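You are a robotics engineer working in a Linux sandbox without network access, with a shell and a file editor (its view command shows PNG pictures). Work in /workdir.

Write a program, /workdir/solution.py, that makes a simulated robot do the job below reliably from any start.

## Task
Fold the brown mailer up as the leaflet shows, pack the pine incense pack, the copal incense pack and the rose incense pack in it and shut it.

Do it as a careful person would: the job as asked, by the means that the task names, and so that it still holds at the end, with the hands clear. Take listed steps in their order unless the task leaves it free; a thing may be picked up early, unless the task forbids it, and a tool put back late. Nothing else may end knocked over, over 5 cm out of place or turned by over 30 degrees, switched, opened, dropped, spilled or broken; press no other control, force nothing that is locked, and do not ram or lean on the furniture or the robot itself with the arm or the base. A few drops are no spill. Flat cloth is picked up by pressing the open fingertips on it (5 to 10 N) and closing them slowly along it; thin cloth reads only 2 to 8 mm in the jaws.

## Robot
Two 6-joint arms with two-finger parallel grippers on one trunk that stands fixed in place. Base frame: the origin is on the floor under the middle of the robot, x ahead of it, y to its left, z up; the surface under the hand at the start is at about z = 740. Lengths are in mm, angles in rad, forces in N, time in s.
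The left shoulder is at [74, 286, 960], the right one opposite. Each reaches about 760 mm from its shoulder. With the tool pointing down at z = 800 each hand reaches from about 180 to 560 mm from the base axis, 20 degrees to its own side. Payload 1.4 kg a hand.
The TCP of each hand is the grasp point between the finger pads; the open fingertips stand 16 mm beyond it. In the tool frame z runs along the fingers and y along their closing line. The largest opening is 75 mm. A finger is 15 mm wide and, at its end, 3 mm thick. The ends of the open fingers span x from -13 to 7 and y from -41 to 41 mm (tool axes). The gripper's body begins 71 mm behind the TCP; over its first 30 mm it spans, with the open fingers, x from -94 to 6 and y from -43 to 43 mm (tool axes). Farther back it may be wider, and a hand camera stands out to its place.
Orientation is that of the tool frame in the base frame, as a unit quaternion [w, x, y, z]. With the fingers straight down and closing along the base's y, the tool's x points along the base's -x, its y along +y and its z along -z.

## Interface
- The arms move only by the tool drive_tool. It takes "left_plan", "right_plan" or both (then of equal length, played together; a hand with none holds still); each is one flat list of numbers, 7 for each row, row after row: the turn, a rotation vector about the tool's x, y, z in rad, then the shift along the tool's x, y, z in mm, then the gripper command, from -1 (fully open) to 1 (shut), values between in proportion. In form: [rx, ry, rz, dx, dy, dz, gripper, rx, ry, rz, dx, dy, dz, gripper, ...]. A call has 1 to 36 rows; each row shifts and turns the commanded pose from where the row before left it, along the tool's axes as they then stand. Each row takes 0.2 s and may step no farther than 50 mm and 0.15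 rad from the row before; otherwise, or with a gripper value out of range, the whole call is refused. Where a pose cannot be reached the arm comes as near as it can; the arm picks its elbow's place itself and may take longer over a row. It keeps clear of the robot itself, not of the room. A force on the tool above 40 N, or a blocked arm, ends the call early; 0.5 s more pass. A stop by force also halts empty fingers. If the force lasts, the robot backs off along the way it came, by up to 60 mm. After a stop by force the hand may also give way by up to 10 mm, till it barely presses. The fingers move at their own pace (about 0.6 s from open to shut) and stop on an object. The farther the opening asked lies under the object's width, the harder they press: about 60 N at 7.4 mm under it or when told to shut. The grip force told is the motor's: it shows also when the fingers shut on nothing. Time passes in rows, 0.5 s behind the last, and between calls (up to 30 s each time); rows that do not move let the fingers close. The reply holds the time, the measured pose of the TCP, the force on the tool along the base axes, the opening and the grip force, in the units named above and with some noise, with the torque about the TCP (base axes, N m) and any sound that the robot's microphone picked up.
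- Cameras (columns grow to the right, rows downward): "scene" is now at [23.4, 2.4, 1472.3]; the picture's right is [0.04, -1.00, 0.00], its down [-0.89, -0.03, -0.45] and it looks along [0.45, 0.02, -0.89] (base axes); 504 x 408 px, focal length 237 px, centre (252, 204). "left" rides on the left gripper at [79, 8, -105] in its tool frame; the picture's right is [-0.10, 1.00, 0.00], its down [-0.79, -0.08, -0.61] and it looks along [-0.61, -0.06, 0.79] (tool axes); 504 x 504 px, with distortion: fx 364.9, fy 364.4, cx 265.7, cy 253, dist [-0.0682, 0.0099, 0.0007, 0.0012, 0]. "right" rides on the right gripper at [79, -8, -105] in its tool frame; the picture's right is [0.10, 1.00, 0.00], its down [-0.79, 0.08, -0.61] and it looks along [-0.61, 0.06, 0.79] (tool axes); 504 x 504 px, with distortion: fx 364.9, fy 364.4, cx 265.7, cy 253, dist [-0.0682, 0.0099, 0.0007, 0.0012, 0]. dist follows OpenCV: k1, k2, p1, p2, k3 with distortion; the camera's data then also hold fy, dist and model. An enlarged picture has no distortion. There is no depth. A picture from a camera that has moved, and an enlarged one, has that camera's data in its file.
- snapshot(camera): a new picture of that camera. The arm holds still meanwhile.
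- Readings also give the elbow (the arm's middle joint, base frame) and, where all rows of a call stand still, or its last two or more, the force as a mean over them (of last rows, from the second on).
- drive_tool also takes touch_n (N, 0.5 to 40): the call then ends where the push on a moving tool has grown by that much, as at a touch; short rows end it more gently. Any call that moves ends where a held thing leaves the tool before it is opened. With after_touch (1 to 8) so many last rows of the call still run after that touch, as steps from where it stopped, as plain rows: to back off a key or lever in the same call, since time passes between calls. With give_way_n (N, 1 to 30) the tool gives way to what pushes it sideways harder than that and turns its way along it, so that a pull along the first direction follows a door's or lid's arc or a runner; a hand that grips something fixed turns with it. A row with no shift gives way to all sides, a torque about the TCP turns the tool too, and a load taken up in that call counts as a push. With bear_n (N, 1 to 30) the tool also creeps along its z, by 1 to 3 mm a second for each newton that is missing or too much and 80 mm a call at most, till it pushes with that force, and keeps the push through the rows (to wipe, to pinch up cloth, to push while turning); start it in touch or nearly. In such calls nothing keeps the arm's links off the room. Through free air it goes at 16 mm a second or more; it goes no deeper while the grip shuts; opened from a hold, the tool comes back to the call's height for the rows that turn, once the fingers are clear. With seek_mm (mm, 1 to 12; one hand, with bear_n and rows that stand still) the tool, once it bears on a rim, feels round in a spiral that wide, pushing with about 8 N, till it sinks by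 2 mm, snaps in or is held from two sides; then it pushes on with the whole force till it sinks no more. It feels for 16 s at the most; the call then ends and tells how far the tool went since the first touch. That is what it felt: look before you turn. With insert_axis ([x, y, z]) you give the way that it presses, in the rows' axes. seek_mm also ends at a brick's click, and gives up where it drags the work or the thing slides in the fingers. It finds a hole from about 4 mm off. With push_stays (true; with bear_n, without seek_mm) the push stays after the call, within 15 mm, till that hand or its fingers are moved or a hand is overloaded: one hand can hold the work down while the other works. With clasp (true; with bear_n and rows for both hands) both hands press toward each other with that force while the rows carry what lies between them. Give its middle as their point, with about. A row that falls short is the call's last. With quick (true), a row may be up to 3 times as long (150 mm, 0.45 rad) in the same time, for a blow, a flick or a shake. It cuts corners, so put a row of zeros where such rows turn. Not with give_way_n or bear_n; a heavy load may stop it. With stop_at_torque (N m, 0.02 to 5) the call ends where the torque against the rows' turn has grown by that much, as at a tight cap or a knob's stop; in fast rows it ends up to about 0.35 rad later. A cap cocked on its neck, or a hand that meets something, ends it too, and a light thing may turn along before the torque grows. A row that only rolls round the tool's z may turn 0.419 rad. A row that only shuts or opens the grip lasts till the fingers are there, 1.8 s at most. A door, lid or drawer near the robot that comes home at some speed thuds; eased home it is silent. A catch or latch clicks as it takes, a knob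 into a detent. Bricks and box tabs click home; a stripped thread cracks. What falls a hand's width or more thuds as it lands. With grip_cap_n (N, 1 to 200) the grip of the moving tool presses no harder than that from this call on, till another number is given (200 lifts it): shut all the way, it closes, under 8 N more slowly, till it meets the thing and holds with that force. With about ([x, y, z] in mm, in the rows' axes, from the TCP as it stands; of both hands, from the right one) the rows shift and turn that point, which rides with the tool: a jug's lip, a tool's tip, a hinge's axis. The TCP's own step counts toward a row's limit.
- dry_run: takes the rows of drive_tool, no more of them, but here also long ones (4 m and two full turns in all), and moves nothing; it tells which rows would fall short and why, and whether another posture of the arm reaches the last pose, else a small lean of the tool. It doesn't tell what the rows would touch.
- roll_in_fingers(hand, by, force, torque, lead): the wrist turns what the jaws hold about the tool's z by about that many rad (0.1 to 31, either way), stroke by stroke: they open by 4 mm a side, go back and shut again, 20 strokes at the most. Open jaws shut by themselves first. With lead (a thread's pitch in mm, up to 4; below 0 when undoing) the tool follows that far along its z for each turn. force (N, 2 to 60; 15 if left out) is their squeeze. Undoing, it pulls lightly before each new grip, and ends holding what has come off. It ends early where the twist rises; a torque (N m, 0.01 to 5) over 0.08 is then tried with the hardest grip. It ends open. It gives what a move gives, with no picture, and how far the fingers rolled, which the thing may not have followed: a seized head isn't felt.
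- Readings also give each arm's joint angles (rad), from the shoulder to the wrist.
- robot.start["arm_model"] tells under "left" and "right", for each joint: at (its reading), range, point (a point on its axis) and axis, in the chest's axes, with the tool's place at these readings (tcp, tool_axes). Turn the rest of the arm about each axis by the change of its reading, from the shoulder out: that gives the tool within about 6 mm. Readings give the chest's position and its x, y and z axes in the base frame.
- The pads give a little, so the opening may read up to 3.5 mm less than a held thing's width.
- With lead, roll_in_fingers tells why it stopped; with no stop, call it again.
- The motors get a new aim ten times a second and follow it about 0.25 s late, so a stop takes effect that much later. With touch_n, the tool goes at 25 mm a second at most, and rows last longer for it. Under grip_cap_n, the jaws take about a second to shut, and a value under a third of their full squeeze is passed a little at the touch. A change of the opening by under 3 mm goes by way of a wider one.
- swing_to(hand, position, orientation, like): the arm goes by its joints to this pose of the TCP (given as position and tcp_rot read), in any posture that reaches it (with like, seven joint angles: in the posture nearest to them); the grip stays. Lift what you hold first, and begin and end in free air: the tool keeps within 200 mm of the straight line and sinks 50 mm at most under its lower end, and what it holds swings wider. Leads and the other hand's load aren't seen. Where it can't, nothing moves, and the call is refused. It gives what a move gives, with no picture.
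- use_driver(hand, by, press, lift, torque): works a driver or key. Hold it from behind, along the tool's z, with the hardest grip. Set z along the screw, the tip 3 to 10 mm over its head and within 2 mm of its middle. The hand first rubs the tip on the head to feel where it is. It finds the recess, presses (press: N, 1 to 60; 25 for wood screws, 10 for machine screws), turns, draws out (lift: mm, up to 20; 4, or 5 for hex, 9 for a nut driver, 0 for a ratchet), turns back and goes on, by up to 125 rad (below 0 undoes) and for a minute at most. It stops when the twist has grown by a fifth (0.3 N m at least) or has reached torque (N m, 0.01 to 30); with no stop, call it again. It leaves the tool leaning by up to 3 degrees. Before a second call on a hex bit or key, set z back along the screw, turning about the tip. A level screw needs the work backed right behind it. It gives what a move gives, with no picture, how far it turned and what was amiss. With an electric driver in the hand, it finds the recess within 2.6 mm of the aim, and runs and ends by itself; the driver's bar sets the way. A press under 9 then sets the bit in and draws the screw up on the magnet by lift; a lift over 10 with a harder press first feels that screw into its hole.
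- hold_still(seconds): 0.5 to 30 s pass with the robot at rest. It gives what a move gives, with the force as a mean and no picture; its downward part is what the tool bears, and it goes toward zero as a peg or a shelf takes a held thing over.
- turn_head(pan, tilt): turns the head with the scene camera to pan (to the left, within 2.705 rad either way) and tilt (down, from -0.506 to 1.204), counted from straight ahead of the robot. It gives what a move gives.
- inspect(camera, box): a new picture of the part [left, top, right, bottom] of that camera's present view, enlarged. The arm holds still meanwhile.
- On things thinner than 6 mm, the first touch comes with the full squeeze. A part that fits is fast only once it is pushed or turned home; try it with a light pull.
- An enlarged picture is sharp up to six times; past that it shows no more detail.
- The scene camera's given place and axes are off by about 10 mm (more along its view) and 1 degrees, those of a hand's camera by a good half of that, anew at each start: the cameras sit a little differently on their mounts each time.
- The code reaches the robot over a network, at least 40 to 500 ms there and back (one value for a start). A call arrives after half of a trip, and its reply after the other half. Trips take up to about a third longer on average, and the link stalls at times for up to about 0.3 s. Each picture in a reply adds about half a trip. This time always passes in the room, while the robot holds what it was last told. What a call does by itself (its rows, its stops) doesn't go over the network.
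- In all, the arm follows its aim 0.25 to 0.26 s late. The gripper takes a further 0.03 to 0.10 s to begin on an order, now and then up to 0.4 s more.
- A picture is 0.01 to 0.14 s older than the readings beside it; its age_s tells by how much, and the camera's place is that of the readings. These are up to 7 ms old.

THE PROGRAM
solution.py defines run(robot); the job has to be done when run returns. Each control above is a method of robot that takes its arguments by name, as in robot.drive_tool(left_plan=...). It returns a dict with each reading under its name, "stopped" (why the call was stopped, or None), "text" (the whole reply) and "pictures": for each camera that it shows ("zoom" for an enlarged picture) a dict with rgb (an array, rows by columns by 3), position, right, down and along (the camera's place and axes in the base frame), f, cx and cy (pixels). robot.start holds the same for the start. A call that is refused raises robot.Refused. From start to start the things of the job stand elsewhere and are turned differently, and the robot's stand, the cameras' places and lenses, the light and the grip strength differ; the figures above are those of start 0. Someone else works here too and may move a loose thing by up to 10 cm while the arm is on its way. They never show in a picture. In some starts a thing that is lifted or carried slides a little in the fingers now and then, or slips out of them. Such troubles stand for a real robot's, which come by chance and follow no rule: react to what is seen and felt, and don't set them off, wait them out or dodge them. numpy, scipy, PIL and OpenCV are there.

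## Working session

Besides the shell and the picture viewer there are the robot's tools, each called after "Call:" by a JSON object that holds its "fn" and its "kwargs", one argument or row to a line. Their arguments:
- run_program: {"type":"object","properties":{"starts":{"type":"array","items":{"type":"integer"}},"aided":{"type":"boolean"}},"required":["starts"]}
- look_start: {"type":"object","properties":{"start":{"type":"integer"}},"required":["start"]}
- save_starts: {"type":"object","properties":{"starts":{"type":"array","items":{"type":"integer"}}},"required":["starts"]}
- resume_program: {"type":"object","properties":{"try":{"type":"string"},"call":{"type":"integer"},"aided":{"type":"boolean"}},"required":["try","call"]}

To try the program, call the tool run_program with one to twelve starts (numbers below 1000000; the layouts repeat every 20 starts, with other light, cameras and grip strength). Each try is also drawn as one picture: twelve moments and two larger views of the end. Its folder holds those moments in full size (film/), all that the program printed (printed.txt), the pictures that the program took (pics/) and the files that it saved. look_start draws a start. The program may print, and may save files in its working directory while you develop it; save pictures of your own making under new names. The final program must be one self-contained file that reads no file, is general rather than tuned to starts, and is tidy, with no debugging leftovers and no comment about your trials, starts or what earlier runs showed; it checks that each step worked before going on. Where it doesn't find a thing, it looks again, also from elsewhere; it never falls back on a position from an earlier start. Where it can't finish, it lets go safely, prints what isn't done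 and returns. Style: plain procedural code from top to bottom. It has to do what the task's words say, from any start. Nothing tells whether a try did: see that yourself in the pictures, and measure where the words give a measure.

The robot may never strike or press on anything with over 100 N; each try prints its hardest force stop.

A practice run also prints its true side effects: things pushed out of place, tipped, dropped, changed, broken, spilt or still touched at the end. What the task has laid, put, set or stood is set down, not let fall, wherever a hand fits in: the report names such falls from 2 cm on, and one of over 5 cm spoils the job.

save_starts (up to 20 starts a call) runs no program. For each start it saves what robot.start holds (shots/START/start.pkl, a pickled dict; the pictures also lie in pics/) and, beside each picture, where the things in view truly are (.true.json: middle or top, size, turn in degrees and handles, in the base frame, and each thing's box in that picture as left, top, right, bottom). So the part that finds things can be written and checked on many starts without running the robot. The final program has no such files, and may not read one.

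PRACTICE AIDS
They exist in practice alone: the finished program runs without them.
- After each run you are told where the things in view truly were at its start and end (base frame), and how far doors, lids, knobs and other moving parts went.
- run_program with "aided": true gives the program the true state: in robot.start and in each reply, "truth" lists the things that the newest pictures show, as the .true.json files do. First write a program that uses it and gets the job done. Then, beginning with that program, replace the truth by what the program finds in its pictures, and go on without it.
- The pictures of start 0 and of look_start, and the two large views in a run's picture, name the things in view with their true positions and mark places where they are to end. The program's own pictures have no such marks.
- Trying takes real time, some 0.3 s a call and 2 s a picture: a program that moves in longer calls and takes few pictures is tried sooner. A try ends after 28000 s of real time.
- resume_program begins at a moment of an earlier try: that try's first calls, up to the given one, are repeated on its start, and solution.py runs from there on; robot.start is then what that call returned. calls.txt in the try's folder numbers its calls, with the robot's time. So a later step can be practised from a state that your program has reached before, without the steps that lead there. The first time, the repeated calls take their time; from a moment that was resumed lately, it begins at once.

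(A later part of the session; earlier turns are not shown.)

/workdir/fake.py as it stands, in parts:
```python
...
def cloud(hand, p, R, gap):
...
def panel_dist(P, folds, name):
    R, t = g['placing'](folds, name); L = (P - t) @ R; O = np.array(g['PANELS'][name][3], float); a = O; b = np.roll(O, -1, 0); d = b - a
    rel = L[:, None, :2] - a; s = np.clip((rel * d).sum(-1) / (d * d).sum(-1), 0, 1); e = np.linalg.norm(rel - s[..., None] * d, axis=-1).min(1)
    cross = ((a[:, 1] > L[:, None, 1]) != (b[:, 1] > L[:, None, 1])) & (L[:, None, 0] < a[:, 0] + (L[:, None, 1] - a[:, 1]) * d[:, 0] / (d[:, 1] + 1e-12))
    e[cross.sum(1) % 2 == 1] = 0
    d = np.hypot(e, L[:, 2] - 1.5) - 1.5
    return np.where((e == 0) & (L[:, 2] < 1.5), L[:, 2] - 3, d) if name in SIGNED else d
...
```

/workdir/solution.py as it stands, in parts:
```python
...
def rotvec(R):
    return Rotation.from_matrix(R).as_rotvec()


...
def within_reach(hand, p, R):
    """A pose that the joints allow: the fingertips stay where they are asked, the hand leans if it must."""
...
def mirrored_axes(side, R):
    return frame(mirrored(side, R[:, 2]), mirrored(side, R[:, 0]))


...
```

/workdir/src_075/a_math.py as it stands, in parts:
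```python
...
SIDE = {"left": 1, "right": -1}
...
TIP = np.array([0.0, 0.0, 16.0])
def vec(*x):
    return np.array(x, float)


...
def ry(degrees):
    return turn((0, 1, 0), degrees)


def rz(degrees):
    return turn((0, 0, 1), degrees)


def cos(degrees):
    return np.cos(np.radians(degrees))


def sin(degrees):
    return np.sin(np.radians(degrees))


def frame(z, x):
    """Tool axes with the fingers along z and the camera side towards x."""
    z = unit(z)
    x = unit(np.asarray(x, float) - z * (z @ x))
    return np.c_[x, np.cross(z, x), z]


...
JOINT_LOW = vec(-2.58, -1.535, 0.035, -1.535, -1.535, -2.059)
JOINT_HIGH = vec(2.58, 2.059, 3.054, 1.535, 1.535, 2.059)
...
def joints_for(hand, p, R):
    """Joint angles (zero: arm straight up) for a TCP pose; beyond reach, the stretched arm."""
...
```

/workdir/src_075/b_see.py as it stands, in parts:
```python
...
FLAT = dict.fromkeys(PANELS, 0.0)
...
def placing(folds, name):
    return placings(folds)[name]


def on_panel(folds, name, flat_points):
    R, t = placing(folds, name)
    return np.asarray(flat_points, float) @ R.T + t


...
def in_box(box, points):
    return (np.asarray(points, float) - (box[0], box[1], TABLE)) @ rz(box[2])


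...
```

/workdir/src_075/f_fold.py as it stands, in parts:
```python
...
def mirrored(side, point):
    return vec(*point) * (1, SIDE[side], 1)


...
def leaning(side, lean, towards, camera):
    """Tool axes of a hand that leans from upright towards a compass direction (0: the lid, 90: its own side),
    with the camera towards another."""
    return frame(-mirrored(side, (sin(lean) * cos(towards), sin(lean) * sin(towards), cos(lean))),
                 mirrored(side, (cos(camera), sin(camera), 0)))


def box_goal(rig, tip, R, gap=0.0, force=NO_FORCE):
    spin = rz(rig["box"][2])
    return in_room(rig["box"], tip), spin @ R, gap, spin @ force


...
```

View /workdir/runs/075_start132/film/10_783s.png

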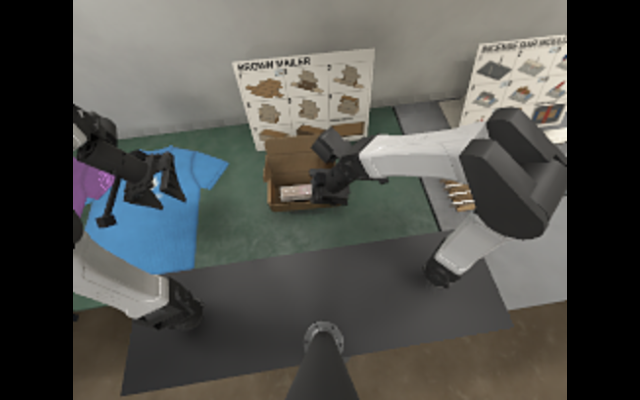

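```bash
cd /workdir && cat clr.py | head -60; cat mk.sh; cat ed.py; cat e_lid.py; cat lg.py; sed -n 1,60p fake.py
```

```text
import pickle, numpy as np
exec(open('src/a_math.py').read())
def segdist(A0,A1,B0,B1):
    # all pairs
    d1=(A1-A0)[:,None]; d2=(B1-B0)[None]; r=A0[:,None]-B0[None]
    a=(d1*d1).sum(-1)+1e-9; e=(d2*d2).sum(-1)+1e-9; f=(d2*r).sum(-1); c=(d1*r).sum(-1); b=(d1*d2).sum(-1)
    s=np.clip((b*f-c*e)/(a*e-b*b+1e-6),0,1); t=np.clip((b*s+f)/e,0,1); s=np.clip((b*t-c)/a,0,1)
    return np.linalg.norm(r+d1*s[...,None]-d2*t[...,None],axis=-1)
# name, link(5=tool frame), a, b, r
def caps(hand,gap):
    s=SIDE[hand]; g=gap/2
    L=[]
    for k in(-1,1):
        L+=[('fs',6,(2,k*(g+2),14),(-2,k*(g+10),-55),5),('fb',6,(-3,k*(g+2),14),(-70,k*(g+10),-62),6),('fbase',6,(-10,k*(g+14),-65),(-78,k*(g+14),-65),14)]
    L+=[('rail1',6,(-8,-30,-86),(-8,30,-86),15),('rail2',6,(-80,-30,-86),(-80,30,-86),15),('motor',6,(-44,0,-105),(-44,0,-150),30),
        ('stalk',6,(-10,0,-130),(80,8*s,-118),8),('cam',6,(85,8*s,-113),(85,8*s,-113),18),
        ('j5',3,(-10,0,583),(-90,0,583),32),('l4',3,(-80,0,583),(-40,0,509),28),('j4',2,(-40,-25,509),(-40,25,509),32),('fore',2,(-40,0,509),(-40,0,310),28),
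        ('j3',1,(20,-30,264),(20,30,264),38),('upper',1,(20,0,0),(20,0,264),32)]
    return L
def world(hand,p,R,L):
    links=links_at(hand,joints_for(hand,p,R))+[(R,p)]
    A=np.array([links[l][1]+links[l][0]@a for _,l,a,b,r in L]);B=np.array([links[l][1]+links[l][0]@b for _,l,a,b,r in L])
    return A,B,np.array([c[4] for c in L],float)
if __name__=='__main__':
    D=[d for d in pickle.load(open('runs/013_start3/clear.pkl','rb')) if 'other arm' in d[5]]
    import collections
    out=collections.defaultdict(list)
    for pl,Rl,pr,Rr,g,_ in D:
        La,Lb=caps('left',g),caps('right',g)
        a=world('left',pl,Rl,La);b=world('right',pr,Rr,Lb)
        d=segdist(a[0],a[1],b[0],b[1])-a[2][:,None]-b[2][None]
        i,j=np.unravel_index(d.argmin(),d.shape)
        out[tuple(sorted((La[i][0],Lb[j][0])))].append(round(d.min()))
    for k,v in sorted(out.items(),key=lambda kv:-len(kv[1])): print(k,sorted(v))
#!/bin/bash
cd /workdir; cat src/[a-z]_*.py src/dev.py $1 > solution.py; python3 -m py_compile solution.py
def sub(f, a, b, n=1):
    f='/workdir/src/'+f; s=open(f).read(); assert a in s, (f,a); open(f,'w').write(s.replace(a,b,n))
def fn(f, name, new):
    """replace top-level function"""
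    import re
    f='/workdir/src/'+f; s=open(f).read(); m=re.search(r'^def %s\(.*?(?=^\S|\Z)' % name, s[:], re.S|re.M)
    i=re.search(r'^def %s\(' % name, s, re.M).start(); m=re.search(r'\n\n\n(?=\S)|\n*\Z', s[i:]); j=i+m.start()
    open(f,'w').write(s[:i]+new.strip('\n')+s[j:] if new.strip() else s[:i]+s[j:].lstrip('\n'))
def main(robot):
    rig, _ = load(robot, "060_start3/packed"); rig["read"] = robot.hold_still(seconds=0.5)
    def check(tag, *unsure):
        locate(rig, *unsure); rig["read"] = robot.hold_still(seconds=0.5); print(tag, "%.0fs" % rig["read"]["time"], live(rig)); save(rig, tag)
    focus(rig, (20, 0, 90), 150)
    press_side(rig, "right"); press_side(rig, "left"); stand_aside(rig); check("pressed", "left wing", "right wing")
    for side in ("right", "left"):
        focus(rig, (30, 50 * SIDE[side], 110), 100)
        hold_front(rig, OTHER[side]); fold_wing(rig, side); let_go(rig, gap=24.0)
        stand_aside(rig); check(side, "left wing", "right wing")
        assert rig["folds"][side + " wing"] > 60
    focus(rig, (30, 0, 130), 100)
    fold_tuck(rig); stand_aside(rig); check("tuck", "tuck")
    assert rig["folds"]["tuck"] > 30
    focus(rig, (10, 0, 110), 100)
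    lower_lid(rig); focus(rig, (0, 0, 60), 150); stand_aside(rig); check("shut", "lid")
import pickle,sys,numpy as np,runpy,glob
G=runpy.run_path('solution.py')
np.set_printoptions(precision=0,suppress=True,linewidth=200)
run=sys.argv[1]; a,b=float(sys.argv[2]),float(sys.argv[3])
rig=pickle.load(open(sorted(p for p in glob.glob('runs/%s/*.pkl'%run) if p.split('/')[-1] not in ('log.pkl','kept.pkl','true.pkl'))[0] if len(sys.argv)<5 else sys.argv[4],'rb'))[0]
for i,row in enumerate(pickle.load(open('runs/%s/log.pkl'%run,'rb'))):
    k,r,aim,goal=row[:4]; box=row[4] if len(row)>4 else rig['box']
    if not a<=r['time']<=b: continue
    o='%.1f'%r['time']; S=G['rz'](-box[2])
    for h in ('left','right'):
        if h+'_plan' in k:
            p,R=G['tip_pose']({'cal':rig['cal'],'read':r},h); g=goal[h]
            o+=' | %s n%d %s miss %s rot %s F %s gap %.0f'%(h[0],len(k[h+'_plan'])//7,G['in_box'](box,g[0]),S@(p-g[0]),S@np.degrees(G['rotvec'](R@g[1].T)),S@np.array(r[h+'_force']),r[h+'_opening'])
    print(o.replace('. ',' ').replace('.]',']').replace('  ',' '),row[5] if len(row)>5 else '')
"""Offline run of solution.py against a perfect robot: reports reach, arm-arm, room and panel clearance."""
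import sys, numpy as np, runpy, clr, cv2
from scipy.spatial.transform import Rotation
G = runpy.run_path('solution.py'); g = G['run'].__globals__
def capsules(hand, gap):
    s = clr.SIDE[hand]; h = gap / 2; L = []
    for k in (-1, 1):
        L += [('fs', 6, (2, k*(h+2), 14), (-2, k*(h+10), -55), 4), ('fb', 6, (-3, k*(h+2), 14), (-70, k*(h+10), -62), 4), ('rail', 6, (-44+k*34, -28, -86), (-44+k*34, 28, -86), 12)]
    L += [('motor', 6, (-44, 0, -105), (-44, 0, -150), 28), ('stalk', 6, (-10, 0, -135), (80, 8*s, -115), 5), ('cam', 6, (80, 8*s, -115), (80, 8*s, -115), 20),
          ('j5', 3, (-40, 0, 583), (-110, 0, 583), 41), ('l4', 3, (-80, 0, 583), (-40, 0, 509), 30), ('j4', 2, (-40, -12, 509), (-40, 12, 509), 42), ('fore', 2, (-40, 0, 509), (-40, 0, 310), 35),
          ('upper', 1, (20, 0, 0), (20, 0, 264), 35)]
    return L
def cloud(hand, p, R, gap):
    P, r, N = [], [], []
    for d in np.arange(10, 88, 7.):
        th = np.interp(d, [0, 30, 65, 87], [2.5, 6.5, 25, 29])
        for x in np.linspace(6, -(6 + .84 * d), int(3 + d / 8)):
            for y in (gap / 2, gap / 2 + th):
                for k in (-1, 1): P.append((x, k * y, 16 - d)); r.append(0); N.append('finger%d' % d)
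    for x in np.linspace(-90, 2, 9):
        for y in np.linspace(-39, 39, 8):
            for z in (-75, -97): P.append((x, y, z)); r.append(4); N.append('rail')
    P = list(np.array(P) @ R.T + p); C = [c for c in capsules(hand, gap) if c[0] not in ('fs', 'fb', 'rail', 'upper')]
    A, B, rr = clr.world(hand, p, R, C)
    for a, b, q, c in zip(A, B, rr, C):
        for t in np.linspace(0, 1, 6): P.append(a + (b - a) * t); r.append(q); N.append(c[0])
    return np.array(P), np.array(r), N
SIGNED = []
def panel_dist(P, folds, name):
    R, t = g['placing'](folds, name); L = (P - t) @ R; O = np.array(g['PANELS'][name][3], float); a = O; b = np.roll(O, -1, 0); d = b - a
    rel = L[:, None, :2] - a; s = np.clip((rel * d).sum(-1) / (d * d).sum(-1), 0, 1); e = np.linalg.norm(rel - s[..., None] * d, axis=-1).min(1)
    cross = ((a[:, 1] > L[:, None, 1]) != (b[:, 1] > L[:, None, 1])) & (L[:, None, 0] < a[:, 0] + (L[:, None, 1] - a[:, 1]) * d[:, 0] / (d[:, 1] + 1e-12))
    e[cross.sum(1) % 2 == 1] = 0
    d = np.hypot(e, L[:, 2] - 1.5) - 1.5
    return np.where((e == 0) & (L[:, 2] < 1.5), L[:, 2] - 3, d) if name in SIGNED else d
def check(pose, gap, box=None, folds=None):
    W = {h: clr.world(h, *pose[h], capsules(h, gap[h])) for h in pose}; o = {}
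    if len(W) == 2:
        a, b = W['left'], W['right']; d = clr.segdist(a[0], a[1], b[0], b[1]) - a[2][:, None] - b[2][None]
        i, j = np.unravel_index(d.argmin(), d.shape); N = [c[0] for c in capsules('left', 0)]
        o['arms'] = (d.min(), N[i] + '-' + N[j])
    for h in pose:
        q = clr.joints_for(h, *pose[h]); m = np.minimum(q - clr.JOINT_LOW, clr.JOINT_HIGH - q); m[2] = min(m[2], q[2] - 0.3)
        o[h[0] + 'reach'] = (np.degrees(m.min()), 'J%d' % (m.argmin() + 1))
        P, r, N = cloud(h, *pose[h], gap[h])
        d = np.maximum(P[:, 0] - 160, P[:, 2] - 850) - r; o[h[0] + 'plate'] = (d.min(), N[d.argmin()])
        d = np.maximum(P[:, 1] + 400, P[:, 2] - 782) - r; o[h[0] + 'rack'] = (d.min(), N[d.argmin()])
        body = np.array([n[:6] != 'finger' or int(n[6:]) > 40 for n in N])
        d = np.where(body, P[:, 2] - 740 - r, 99); o[h[0] + 'table'] = (d.min(), N[d.argmin()])
        if folds is not None:
            Pb = g['in_box'](box, P); best = (99, '')
            for name in g['PANELS']:
                if name == 'floor': continue
                d = np.where(body, panel_dist(Pb, folds, name) - r, 99)
                if d.min() < best[0]: best = (d.min(), N[d.argmin()] + '/' + name)
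            o[h[0] + 'panel'] = best
    return o
LIM = dict(rrack=12, arms=8, lreach=6, rreach=6, lplate=10, rplate=10, ltable=18, rtable=18, lpanel=4, rpanel=4)
class Fake:
    class Refused(Exception): pass
```

```bash
cd /workdir
sed -n 60,140p fake.py; cat ef.py; cat > t2.py <<'EOF'
import sys; sys.argv=['x']
src=open('fake.py').read().split('class Fake')[0]; exec(src)
globals().update({k:v for k,v in g.items() if k[:2]!='__'})
box=vec(384,0,-4); rig={'box':box}
UP=dict(FLAT,back=90.,front=83.,**{s+' '+n:90. for s in SIDE for n in ('outer','top','inner','front ear','back ear')})
def ev(h,goal,folds,name):
    p=goal[0]-goal[1]@TIP; P,r,N=cloud(h,p,goal[1],goal[2]); d=panel_dist(in_box(box,P),folds,name)-r
    q=joints_for(h,p,goal[1]); m=np.minimum(q-JOINT_LOW,JOINT_HIGH-q); m[2]=min(m[2],q[2]-.3)
    return '%3.0f(%3.0f J%d)'%(d.min(),np.degrees(m.min()),m.argmin()+1)
for side in SIDE:
  for x,lean,r in ((172,72,47),(158,72,47),(158,80,47),(154,80,44),(154,86,44),(150,80,42)):
    o=[]
    for a,gap in ((0,75),(60,75),(110,75),(135,40),(150,27),(172,8)):
        f=dict(UP,tuck=55.); out=2.5
        spot=x,102+r*cos(a)+out*sin(a),1.5+r*sin(a)-out*cos(a)-gap/2
        o.append(ev(side,box_goal(rig,on_panel(f,'lid',mirrored(side,spot)),leaning(side,lean,90,90),gap),f,'tuck'))
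    print(side,x,lean,r,*o)
for al in (60,66,72):
  for v in (66,72):
    o=[]
    for T in (0,30,60,90,102):
        f=dict(UP,tuck=T,lid=-6*T/102); R,t=placing(f,'tuck'); ax=R@rz(al)@frame((-1,0,0),(0,-1,0))
        o.append(ev('left',box_goal(rig,R@(250,v,1.5)+t,ax,3.),f,'left wing'))
    print('tuck',al,v,*o)
for T in (45,60):
  print('holder',T,[ev(h,box_goal(rig,mirrored(h,(inner-gap/2,40,z)),ry(-7)@leaning(h,22,90,90),gap),dict(UP,tuck=T,lid=5.),'tuck') for h in SIDE for inner,gap,z in ((-29,44,16),(-29,44,60),(-29,44,100),(-48,0,7))])
EOF
python3 t2.py
```

```text
    class Refused(Exception): pass
    def __init__(s):
        s.pose = {h: (g['park_pose'](h)[0] + (0, 0, 16), g['park_pose'](h)[1]) for h in clr.SIDE}; s.gap = {h: 75. for h in clr.SIDE}; s.t = 0; s.n = 0; s.rig = None; s.pinch = None
        s.start = s.reply(); s.known = []
    def reply(s):
        r = {'stopped': None, 'text': 'time', 'time': s.t}
        for h, (p, R) in s.pose.items():
            x, y, z, w = Rotation.from_matrix(R).as_quat()
            r.update({h + '_position': p, h + '_tcp_rot': [w, x, y, z], h + '_force': [0, 0, 0], h + '_ft_torque': [0, 0, 0], h + '_opening': s.gap[h], h + '_grasp_force': 0})
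        return r
    def report(s, checks):
        s.n += 1; bad = []
        for k, lim in LIM.items():
            v = min([(*c[k], i) for i, c in enumerate(checks) if k in c], default=(99,))
            if v[0] < lim and not (v[1].startswith('finger') and v[1].endswith('/front') and v[0] > -2): bad.append('%s %.0f %s @%d/%d' % (k, *v, len(checks)))
        if bad:
            f = sys._getframe(); L = []
            while f:
                if f.f_code.co_filename == 'solution.py' and f.f_code.co_name not in ('drive', 'settle', 'drive_held'): L.append('%s:%d' % (f.f_code.co_name, f.f_lineno))
                f = f.f_back
            key = (L[0].split(':')[0], [b.split()[0] for b in bad]); val = min(float(b.split()[1]) for b in bad)
            if key != getattr(s, 'last', (0, 0))[0] or val < s.last[1] - 3: print('  ??', ' '.join(L[:2]), '|', '; '.join(bad)); s.last = key, val
    def folds_at(s, plans):
        best = (6, s.rig['folds'])
        for h in plans:
            tip = s.pose[h][0] + s.pose[h][1] @ (0, 0, 16)
            for p, f in s.known:
                if np.linalg.norm(p - tip) < best[0]: best = (np.linalg.norm(p - tip), f)
        return best[1] if best[0] < 6 or not s.known else None
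    def drive_tool(s, left_plan=None, right_plan=None, **k):
        plans = {h: np.reshape(p, (-1, 7)) for h, p in (('left', left_plan), ('right', right_plan)) if p is not None}; C = []
        if 'grip_cap_n' in k: s.pinch = next(iter(plans)) if k['grip_cap_n'] < 19 else None
        for i in range(len(next(iter(plans.values())))):
            for h, rows in plans.items():
                p, R = s.pose[h]; r = rows[i]; s.pose[h] = (p + R @ r[3:6], R @ clr.rot(r[:3])); s.gap[h] = (1 - r[6]) * 37.5
                if s.pinch and s.gap[h] < 1 and h == s.pinch: s.gap[h] = 66.
                if np.linalg.norm(r[:3]) > .15 or np.linalg.norm(r[3:6]) > 50: print('  ?? row too long', r)
            C.append(check(s.pose, s.gap, s.rig['box'], None if 66. in s.gap.values() else s.folds_at(plans))); s.t += .2
        for h in plans:
            goal = s.rig['goal'][h]
            if goal[3].any():
                o = check({h: s.command(dict(s.rig, cal={h: np.zeros(22)}), h, goal)}, s.gap)
                C[-1].update({k: (v[0], v[1] + '*') for k, v in o.items() if k[1:] in ('plate', 'reach') and v[0] < C[-1][k][0]})
        s.report(C); s.t += .7; return s.reply()
    def snapshot(s, camera): return {}
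    def hold_still(s, seconds): s.t += seconds; return s.reply()
def setup(box):
    R = Fake()
    def cached(robot):
        rig = {"robot": R, "read": R.start, "cal": {h: np.zeros(22) for h in clr.SIDE}, "goal": {}, "aim": {}, "trim": {}, "folds": dict(g['FLAT']), "clicks": 0, "view": None, "packs": [], "box": np.array(box, float)}
        for h in clr.SIDE: g['restart_from_here'](rig, h, 75.)
        R.rig = rig; return rig
    def loaded(robot, path):
        import pickle; rig = cached(robot); old = pickle.load(open('/workdir/runs/' + path + '.pkl', 'rb'))[0]
        for k in ('folds', 'box', 'hold', 'goal'):
            if k in old: rig[k] = old[k]
        for h in clr.SIDE:
            t, Rr = rig['goal'][h][:2]; R.pose[h] = rig['aim'][h] = (t - Rr @ (0, 0, 16), Rr); R.gap[h] = rig['goal'][h][2]
        rig['read'] = R.reply(); return rig
    def resumed(robot, start, box, **folds):
        rig = cached(robot); rig['box'] = np.array(box, float); rig['folds'].update({k.replace('_', ' '): v for k, v in folds.items()}); return rig
    g.update(resumed=resumed)
    none = lambda *a, **k: None; g.update(by_far_end=lambda v,p:p, lid_in=lambda v,b,L=[81]:{'lid':92,'front':(L.append(90),L[-2])[1]}, look_down=none, look=none, pack_map=none, fit_pack=lambda v, l, p, *a: (p, 1.0))
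    g.update(cached=cached, truth=lambda *a, **k: {}, state=none, save=none, sync=none, locate=none, PEEK=none, focus=none, live=none, learn=none, load=lambda r, p: (loaded(r, p), {}), DEBUG=none, CHECK=none, ALARM=none, STAGE=lambda rig,w: print('==',w,round(R.t)))
    g.update(make_room=lambda rig: float(sys.argv[4]), holds_pack=lambda *a: True)
    left=[np.array(p,float) for p in ((556,float(sys.argv[4])-280,15),(544,float(sys.argv[4])-216,30),(270,float(sys.argv[4])+350,15))] if len(sys.argv)>4 else []
    def find_packs(rig,n):
        g['travel'](rig,**{h:g['park_pose'](h) for h in clr.SIDE}); return None,left[3-n:]
    _grip=g['grip']; g['grip']=lambda rig,h,gap,cap=200: max(_grip(rig,h,gap,cap),3.)
    _roll=g['roll_side']; g['roll_side']=lambda *a: _roll(*a) or True
    g['find_packs']=find_packs; g['next_pack']=lambda v,p: p[0]; g['slid_in_hand']=lambda *a: 0.
    _sb=g['square_back']
    def square_back(rig): _sb(rig); rig['folds']['back']=90.
    g['square_back']=square_back
    g['within_reach'] = lambda hand, p, R: (p, R)
    _sf=g['square_front']
    def square_front(rig):
        rig['folds'].update(front=76.)
        try: _sf(rig)
        except g['Stopped']: rig['folds']['front']=90.; g['keep_front'](rig,'right')
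    g['square_front']=square_front
def main(robot):
    rig = cached(robot)
    for _, stage in JOB[1:]: stage(rig)
left 172 72 47  59( 14 J6)  51( 16 J5)  22( 16 J5)   4( 17 J5)  -1( 18 J5)  -1( 18 J5)
left 158 72 47  65( 14 J6)  58( 16 J5)  29( 16 J5)   5( 17 J5)   2( 18 J5)   0( 18 J5)
left 158 80 47  68( -3 J6)  62(  8 J5)  36(  8 J5)   9(  9 J5)   1( 10 J5)  -0( 10 J5)
left 154 80 44  68( -1 J6)  63(  8 J5)  39(  8 J5)  13(  9 J5)   6( 10 J5)   2( 10 J5)
left 154 86 44  69(-30 J6)  65(-18 J6)  43(  2 J5)  19(  3 J5)  12(  4 J5)   9(  5 J5)
left 150 80 42  68(  0 J6)  64(  8 J5)  41(  8 J5)  17(  9 J5)  11(  9 J5)   5( 10 J5)
right 172 72 47  59( 16 J5)  51( 17 J5)  22( 20 J5)   4( 21 J5)  -1( 22 J5)  -1( 23 J5)
right 158 72 47  65( 16 J5)  58( 17 J5)  29( 20 J5)   5( 21 J5)   2( 22 J5)   0( 23 J5)
right 158 80 47  68(  8 J5)  62(  9 J5)  36( 12 J5)   9( 15 J5)   1( 16 J5)  -0( 16 J5)
right 154 80 44  68(  8 J5)  63(  9 J5)  39( 12 J5)  13( 14 J5)   6( 15 J5)   2( 16 J5)
right 154 86 44  69(  2 J5)  65(  3 J5)  43(  8 J5)  19( 10 J5)  12( 11 J5)   9( 12 J5)
right 150 80 42  68(  8 J5)  64(  9 J5)  41( 12 J5)  17( 14 J5)  11( 15 J5)   5( 15 J5)
tuck 60 66  33( 19 J6)  33( 20 J6)  28( 23 J6)  16(  0 J4)  10(-16 J4)
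tuck 60 72  35( 21 J6)  34( 21 J6)  31( 24 J6)  17(  0 J4)  11(-16 J4)
tuck 66 66  26( 19 J6)  23( 20 J6)  18( 23 J6)   6(  3 J4)   0(-11 J4)
tuck 66 72  30( 21 J6)  28( 21 J6)  21( 24 J6)   6(  3 J4)   1(-12 J4)
tuck 72 66  15( 16 J5)  12( 18 J5)   8( 19 J5)  -1(  6 J4)  -1( -7 J4)
tuck 72 72  20( 16 J5)  18( 17 J5)  10( 18 J5)  -0(  6 J4)  -1( -8 J4)
holder 45 ['-22( 53 J3)', ' 14( 56 J3)', '  1( 59 J4)', '-31( 53 J3)', '-15( 52 J3)', ' 14( 55 J3)', '  1( 59 J3)', '-23( 52 J3)']
holder 60 ['-13( 53 J3)', '  3( 56 J3)', ' -2( 59 J4)', '-23( 53 J3)', ' -8( 52 J3)', '  3( 55 J3)', ' -2( 59 J3)', '-17( 52 J3)']
```

```bash
cd /workdir && cat > t3.py <<'EOF'
import sys; sys.argv=['x']
src=open('fake.py').read().split('class Fake')[0]; exec(src)
globals().update({k:v for k,v in g.items() if k[:2]!='__'})
box=vec(384,0,-4); rig={'box':box}
UP=dict(FLAT,back=90.,front=81.,**{s+' '+n:90. for s in SIDE for n in ('outer','top','inner','front ear','back ear','wing')})
res=[]
for cam in (90,270):
 for lean in (10,20,30,40,48,56,64):
  for v in (0,20,40,55,70,85):
   for z in (7,25,40,50):
    h='right'; tilt=9
    goal=box_goal(rig,mirrored(h,(-48-z*np.tan(np.radians(tilt)),v,z)),ry(-tilt)@leaning(h,lean,90,cam),3.)
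    p=goal[0]-goal[1]@TIP; P,r,N=cloud(h,p,goal[1],goal[2]); Pb=in_box(box,P)
    dw=min((panel_dist(Pb,UP,'right '+n)-r).min() for n in('top','inner'))
    if dw<4: continue
    dt=min(((d:=panel_dist(Pb,dict(UP,tuck=T,lid=0.),'tuck')-r).min(),N[d.argmin()],T) for T in (20,40,55,70,85,100))
    dg=(panel_dist(Pb,UP,'right wing')-r).min()
    q=joints_for(h,p,goal[1]); m=np.minimum(q-JOINT_LOW,JOINT_HIGH-q); m[2]=min(m[2],q[2]-.3)
    if m.min()>0.03: res.append((round(min(dt[0],dg)),cam,lean,v,z,round(dt[0]),dt[1:],round(dg),round(dw),round(np.degrees(m.min()))))
for r in sorted(res,reverse=True)[:30]: print(r)
EOF
python3 t3.py
```

```text
(13, 90, 56, 55, 50, 15, ('rail', 85), 13, 5, 26)
(13, 90, 40, 70, 50, 13, ('rail', 85), 14, 7, 33)
(11, 90, 48, 55, 50, 13, ('rail', 85), 11, 12, 30)
(11, 90, 48, 0, 50, 11, ('rail', 100), 17, 17, 37)
(11, 90, 40, 20, 50, 11, ('rail', 100), 13, 38, 40)
(11, 90, 40, 20, 40, 11, ('rail', 100), 11, 34, 40)
(11, 90, 40, 0, 50, 11, ('rail', 100), 27, 21, 43)
(11, 90, 40, 0, 40, 11, ('rail', 100), 26, 15, 43)
(11, 90, 30, 70, 50, 11, ('rail', 100), 12, 14, 40)
(11, 90, 30, 40, 50, 11, ('rail', 100), 16, 40, 45)
(11, 90, 30, 40, 40, 11, ('rail', 100), 12, 35, 44)
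(11, 90, 30, 20, 50, 11, ('rail', 100), 28, 45, 48)
(11, 90, 30, 20, 40, 11, ('rail', 100), 24, 38, 48)
(11, 90, 30, 0, 50, 11, ('rail', 100), 34, 35, 52)
(11, 90, 30, 0, 40, 11, ('rail', 100), 33, 26, 52)
(11, 90, 20, 85, 50, 11, ('rail', 100), 14, 7, 45)
(11, 90, 20, 70, 50, 11, ('rail', 100), 11, 20, 48)
(11, 90, 20, 55, 50, 11, ('rail', 100), 16, 34, 51)
(11, 90, 20, 55, 40, 11, ('rail', 100), 15, 31, 50)
(11, 90, 20, 40, 50, 11, ('rail', 100), 28, 48, 53)
(11, 90, 20, 40, 40, 11, ('rail', 100), 26, 45, 53)
(11, 90, 20, 20, 50, 11, ('rail', 100), 41, 58, 58)
(11, 90, 20, 20, 40, 11, ('rail', 100), 39, 48, 57)
(11, 90, 20, 0, 50, 11, ('rail', 100), 31, 53, 62)
(11, 90, 20, 0, 40, 11, ('rail', 100), 29, 43, 62)
(11, 90, 10, 85, 50, 11, ('rail', 100), 13, 11, 54)
(11, 90, 10, 70, 50, 11, ('rail', 100), 18, 25, 57)
(11, 90, 10, 55, 50, 11, ('rail', 100), 29, 40, 60)
(11, 90, 10, 55, 40, 11, ('j5', 55), 27, 38, 60)
(11, 90, 10, 40, 50, 11, ('rail', 100), 43, 54, 61)
```

```bash
cd /workdir && cat > t1.py <<'EOF'
from solution import *
def marg(hand,g):
    q=joints_for(hand,g[0]-g[1]@TIP,g[1]); m=np.minimum(q-JOINT_LOW,JOINT_HIGH-q); m[2]=min(m[2],q[2]-.3); return np.degrees(m.min()),m.argmin()+1
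for hand in SIDE:
 for bx,by,spin in ((384,0,-4),(384,0,6),(384,0,-14),(420,0,-4),(384,-50,-4),(384,50,-4),(350,0,-4),(430,50,-4),(430,-50,-4)):
    rig={'box':vec(bx,by,spin)}; out=[]
    for T in (95,105,115):
        best=[]
        for al in range(50,121,4):
            R,t=placing(dict(FLAT,back=90,tuck=T),'tuck'); ax=R@mirrored_axes(hand,rz(al)@frame((-1,0,0),(0,-1,0)))
            best.append((*marg(hand,box_goal(rig,R@mirrored(hand,(250,66,1.5))+t,ax)),al))
        out.append('%3.0f/J%d al%d'%max(best))
    print(hand,bx,by,spin,*out)
EOF
python3 t1.py; for r in runs/074_start*; do grep -H "   tuck \[" $r/debug.txt | sed -E 's/ (L|R)(fe|be|i|o|t|w)=[0-9.]+//g; s/runs.074_//; s/.debug.txt//' ; done | cut -c1-120
```

```text
left 384 0 -4   3/J4 al86   2/J5 al90   2/J5 al90
left 384 0 6   6/J4 al94   8/J5 al94   8/J5 al94
left 384 0 -14  -2/J4 al78 -21/J4 al74 -35/J4 al70
left 420 0 -4   6/J4 al82   3/J4 al86   1/J5 al90
left 384 -50 -4   9/J5 al90   9/J5 al90   9/J5 al90
left 384 50 -4  -9/J4 al78 -27/J4 al78 -29/J4 al98
left 350 0 -4   3/J4 al90   3/J5 al90   3/J5 al90
left 430 50 -4  -0/J4 al78 -17/J4 al78 -31/J4 al74
left 430 -50 -4  11/J5 al86  11/J4 al86   8/J5 al90
right 384 0 -4   6/J5 al94   6/J5 al94   7/J5 al110
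right 384 0 6   4/J4 al86   0/J5 al90   0/J5 al90
right 384 0 -14   8/J5 al102  11/J4 al98  13/J5 al98
right 420 0 -4   9/J4 al90   9/J4 al90   9/J5 al90
right 384 -50 -4   2/J5 al90   2/J5 al90   2/J5 al98
right 384 50 -4   9/J5 al98  12/J4 al94  14/J5 al94
right 350 0 -4   3/J5 al98   7/J5 al94   9/J4 al114
right 430 50 -4  12/J4 al90  12/J4 al90  12/J4 al90
right 430 -50 -4   4/J4 al86   2/J5 al90   2/J4 al98
start100:   tuck [ 1.2 -1.8 -0.4] 2.0 B=81.8 F=87.5 LID=8.8 TUCK=18.0 | 385 -5 744 yaw -96 tilt 1
start100:   tuck [ 4.8  1.1 -4.1] 2.0 B=83.3 F=87.4 LID=12.2 TUCK=54.5 | 379 -4 743 yaw -103 tilt 2
start100:   tuck [  8.3   4.8 -13.5] 2.6 B=88.1 F=87.2 LID=14.7 TUCK=88.2 | 387 0 750 yaw -105 tilt 4
start103:   tuck [-0.  -0.3 -2.7] 2.3 B=82.8 LID=8.6 TUCK=16.1 | 380 4 744 yaw -95 tilt 1
start103:   tuck [ 3.1  2.3 -6.4] 2.0 B=83.1 F=86.9 LID=11.6 TUCK=52.4 | 380 4 744 yaw -100 tilt 3
start103:   tuck [  4.5   4.6 -12.7] 2.6 B=87.3 F=86.8 LID=14.4 TUCK=88.0 | 387 11 750 yaw -103 tilt 4
start105:   tuck [ 3.5 -0.3  5. ] 2.1 B=83.3 LID=9.3 TUCK=15.6 | 377 -2 743 yaw -97 tilt 1
start105:   tuck [ 8.7  2.6 -1.1] 2.1 B=86.1 F=87.3 LID=13.2 TUCK=49.7 | 372 -3 743 yaw -104 tilt 2
start105:   tuck [ 17.    5.9 -10.6] 2.5 B=90.9 F=87.2 LID=23.3 TUCK=75.6 | 383 -1 751 yaw -109 tilt 5
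start106:   tuck [ 2.3  0.9 -1.2] 2.1 LID=8.0 TUCK=18.2 | 385 0 744 yaw -96 tilt 1
start106:   tuck [ 5.4  1.8 -4.8] 2.1 LID=12.2 TUCK=52.5 | 385 1 744 yaw -101 tilt 3
start106:   tuck [  6.3   2.6 -12.4] 2.4 B=88.8 F=87.9 LID=14.8 TUCK=88.4 | 392 10 751 yaw -103 tilt 5
start109:   tuck [ 1.7 -0.6 -1.1] 2.1 B=81.6 F=87.1 LID=7.4 TUCK=19.9 | 376 6 744 yaw -95 tilt 1
start109:   tuck [ 6.   0.6 -6.4] 2.1 B=81.7 F=87.1 LID=12.0 TUCK=54.3 | 375 9 744 yaw -101 tilt 3
start109:   tuck [  7.7   2.5 -15.6] 2.9 B=87.3 F=87.0 LID=15.0 TUCK=88.2 | 385 17 752 yaw -105 tilt 5
start110:   tuck [-1.  -0.9  1.4] 2.2 B=79.0 LID=6.8 TUCK=5.9 | 420 -1 749 yaw -84 tilt 8
start110:   tuck [ 5.1  1.9 -8.1] 2.2 B=79.0 F=24.2 LID=18.1 TUCK=35.9 | 406 -8 754 yaw -91 tilt 15
start110:   tuck [ 10.7   3.7 -11.6] 2.2 B=79.1 F=24.2 LID=41.4 TUCK=52.9 | 420 -1 760 yaw -94 tilt 13
start110:   tuck [-3.6 -0.1 -4.9] 2.2 B=79.1 F=24.2 LID=26.4 TUCK=22.6 | 412 -3 744 yaw -89 tilt 3
start110:   tuck [ 5.3  1.2 -7.3] 2.2 B=79.1 F=24.2 LID=36.1 TUCK=38.7 | 419 -7 754 yaw -93 tilt 13
start110:   tuck [11.1  3.4 -5.1] 2.2 B=79.1 F=24.3 LID=56.8 TUCK=43.4 | 436 0 774 yaw -95 tilt 20
```

```bash
cd /workdir
cat > t1.py <<'EOF'
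from solution import *
def marg(hand,g):
    q=joints_for(hand,g[0]-g[1]@TIP,g[1]); m=np.minimum(q-JOINT_LOW,JOINT_HIGH-q); m[2]=min(m[2],q[2]-.3); return np.degrees(m.min()),m.argmin()+1,np.degrees(q[3:]).round()
for bx,by,spin in ((384,0,-4),(384,0,0),(384,-10,-2),(384,10,-8),(384,0,-12),(400,0,-4)):
  for hand in SIDE:
    rig={'box':vec(bx,by,spin)}; best=[]
    for al in range(70,111,4):
        m=[]
        for T in (0,35,70,90,110):
            R,t=placing(dict(FLAT,back=90,tuck=T),'tuck'); ax=R@mirrored_axes(hand,rz(al)@frame((-1,0,0),(0,-1,0)))
            m.append((*marg(hand,box_goal(rig,R@mirrored(hand,(242,74,1.5))+t,ax)),T))
        best.append((min(x[0] for x in m),al,m))
    b=max(best,key=lambda x:x[0]); print(hand,bx,by,spin,'al',b[1],[('%.0f/J%d'%x[:2],*x[2]) for x in b[2]].__repr__().replace('np.float64','').replace('.0)',')').replace('(','').replace(')',''))
EOF
python3 t1.py
```

```text
left 384 0 -4 al 86 ['-5/J6', -7, 85, -123, '4/J5', -37, 84, -111, '4/J5', -65, 83, -98, '5/J5', -80, 83, -90, '-6/J4', -94, 83, -82]
right 384 0 -4 al 78 ['-12/J6', -15, -75, 130, '2/J6', -45, -70, 116, '12/J4', -75, -68, 100, '-4/J4', -92, -67, 90, '-18/J4', -106, -68, 80]
left 384 0 0 al 82 ['-9/J6', -12, 80, -127, '4/J6', -42, 77, -114, '12/J5', -71, 76, -99, '2/J4', -86, 76, -90, '-12/J4', -100, 76, -81]
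right 384 0 0 al 82 ['-9/J6', -12, -80, 127, '4/J6', -42, -77, 114, '12/J5', -71, -76, 99, '2/J4', -86, -76, 90, '-12/J4', -100, -76, 81]
left 384 -10 -2 al 82 ['-8/J6', -9, 80, -125, '5/J6', -39, 78, -113, '12/J5', -68, 76, -99, '4/J4', -84, 76, -90, '-10/J4', -98, 76, -81]
right 384 -10 -2 al 82 ['-11/J6', -16, -80, 129, '3/J6', -45, -77, 115, '12/J5', -73, -76, 99, '0/J4', -88, -75, 90, '-14/J4', -102, -76, 81]
left 384 10 -8 al 78 ['10/J5', 56, 78, -77, '9/J5', 10, 79, -77, '7/J5', -47, 81, -84, '6/J4', -82, 81, -90, '-24/J4', -112, 81, -96]
right 384 10 -8 al 74 ['-17/J6', -19, -68, 135, '-1/J6', -49, -61, 119, '7/J4', -80, -57, 101, '-9/J4', -97, -56, 90, '-24/J4', -112, -57, 79]
left 384 0 -12 al 74 ['15/J5', 66, 73, -73, '12/J5', 19, 76, -73, '9/J5', -41, 79, -81, '7/J4', -81, 79, -90, '-26/J4', -114, 79, -99]
right 384 0 -12 al 74 ['-22/J6', -27, -66, 140, '-4/J6', -55, -58, 122, '3/J4', -85, -54, 102, '-13/J4', -101, -53, 90, '-27/J4', -115, -54, 78]
left 400 0 -4 al 86 ['-2/J6', -1, 85, -120, '4/J5', -33, 84, -110, '4/J5', -62, 84, -97, '4/J5', -77, 84, -90, '-4/J4', -92, 84, -83]
right 400 0 -4 al 78 ['-11/J6', -12, -75, 129, '3/J6', -42, -71, 115, '15/J4', -73, -68, 99, '-1/J4', -89, -68, 90, '-15/J4', -103, -68, 81]
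```

```bash
cd /workdir && cat > t1.py <<'EOF'
from solution import *
def err(hand,g):
    p=g[0]-g[1]@TIP; p2,R2=within_reach(hand,p,g[1]); q=joints_for(hand,p2,R2)
    return np.degrees(np.linalg.norm(rotvec(R2@g[1].T))),np.degrees(q[3:]).round().astype(int).tolist()
for bx,by,spin in ((384,0,-4),(384,-10,2),(384,10,-10)):
  for hand in SIDE:
    rig={'box':vec(bx,by,spin)}
    for al in (76,84,90):
        m=[]
        for T in (0,35,70,90,110):
            R,t=placing(dict(FLAT,back=90,tuck=T),'tuck'); ax=R@mirrored_axes(hand,rz(al)@frame((-1,0,0),(0,1,0)))
            m.append(err(hand,box_goal(rig,R@mirrored(hand,(242,74,1.5))+t,ax)))
        print(hand,bx,by,spin,'al',al,*['%.0f%s'%x for x in m])
EOF
python3 t1.py
```

```text
left 384 0 -4 al 76 0[31, 75, 69] 0[-17, 72, 73] 0[-71, 69, 83] 3[-87, 69, 98] 9[-87, 74, 117]
left 384 0 -4 al 84 0[12, 83, 58] 0[-30, 81, 67] 0[-74, 79, 81] 1[-87, 79, 97] 5[-87, 82, 117]
left 384 0 -4 al 90 0[-66, 87, 0] 0[-75, 87, 35] 0[-87, 86, 70] 0[-87, 86, 95] 2[-87, 87, 117]
right 384 0 -4 al 76 0[1, -71, -46] 0[-35, -63, -60] 0[-82, -58, -78] 6[-87, -59, -99] 13[-87, -63, -117]
right 384 0 -4 al 84 0[-30, -77, -27] 0[-54, -72, -51] 0[-87, -69, -75] 4[-87, -70, -99] 9[-87, -73, -117]
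right 384 0 -4 al 90 0[-71, -79, 0] 0[-80, -78, -35] 1[-87, -77, -74] 2[-87, -77, -99] 6[-87, -79, -117]
left 384 -10 2 al 76 0[4, 71, 47] 0[-34, 64, 60] 0[-80, 59, 78] 5[-87, 59, 98] 12[-87, 64, 117]
left 384 -10 2 al 84 0[-28, 77, 28] 0[-52, 73, 51] 0[-85, 70, 76] 3[-87, 70, 99] 8[-87, 73, 117]
left 384 -10 2 al 90 0[-70, 80, 0] 0[-78, 78, 35] 1[-87, 77, 73] 2[-87, 78, 98] 4[-87, 79, 117]
right 384 -10 2 al 76 0[29, -75, -67] 0[-19, -71, -72] 0[-73, -68, -83] 4[-87, -69, -99] 10[-87, -73, -117]
right 384 -10 2 al 84 0[8, -83, -55] 0[-32, -80, -66] 0[-76, -79, -80] 2[-87, -79, -98] 6[-87, -81, -117]
right 384 -10 2 al 90 0[-68, -87, 0] 0[-76, -86, -35] 0[-87, -86, -72] 0[-87, -86, -97] 3[-87, -87, -117]
left 384 10 -10 al 76 0[66, 76, 96] 0[13, 77, 96] 0[-55, 78, 93] 1[-87, 78, 97] 7[-87, 82, 117]
left 384 10 -10 al 84 0[84, 83, 116] 1[34, 85, 117] 0[-23, 87, 116] 1[-87, 87, 95] 3[-87, 87, 117]
left 384 10 -10 al 90 3[82, 87, 117] 67[87, 87, -117] 28[87, 87, -117] 7[87, 87, -117] 2[87, 86, -101]
right 384 10 -10 al 76 0[-17, -65, -32] 0[-45, -54, -52] 0[-87, -46, -76] 8[-87, -47, -98] 15[-87, -52, -117]
right 384 10 -10 al 84 0[-46, -70, -16] 0[-64, -63, -45] 2[-87, -58, -76] 6[-87, -59, -99] 11[-87, -62, -117]
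right 384 10 -10 al 90 0[-74, -71, 0] 0[-83, -69, -35] 2[-87, -67, -75] 4[-87, -67, -100] 8[-87, -69, -117]
```

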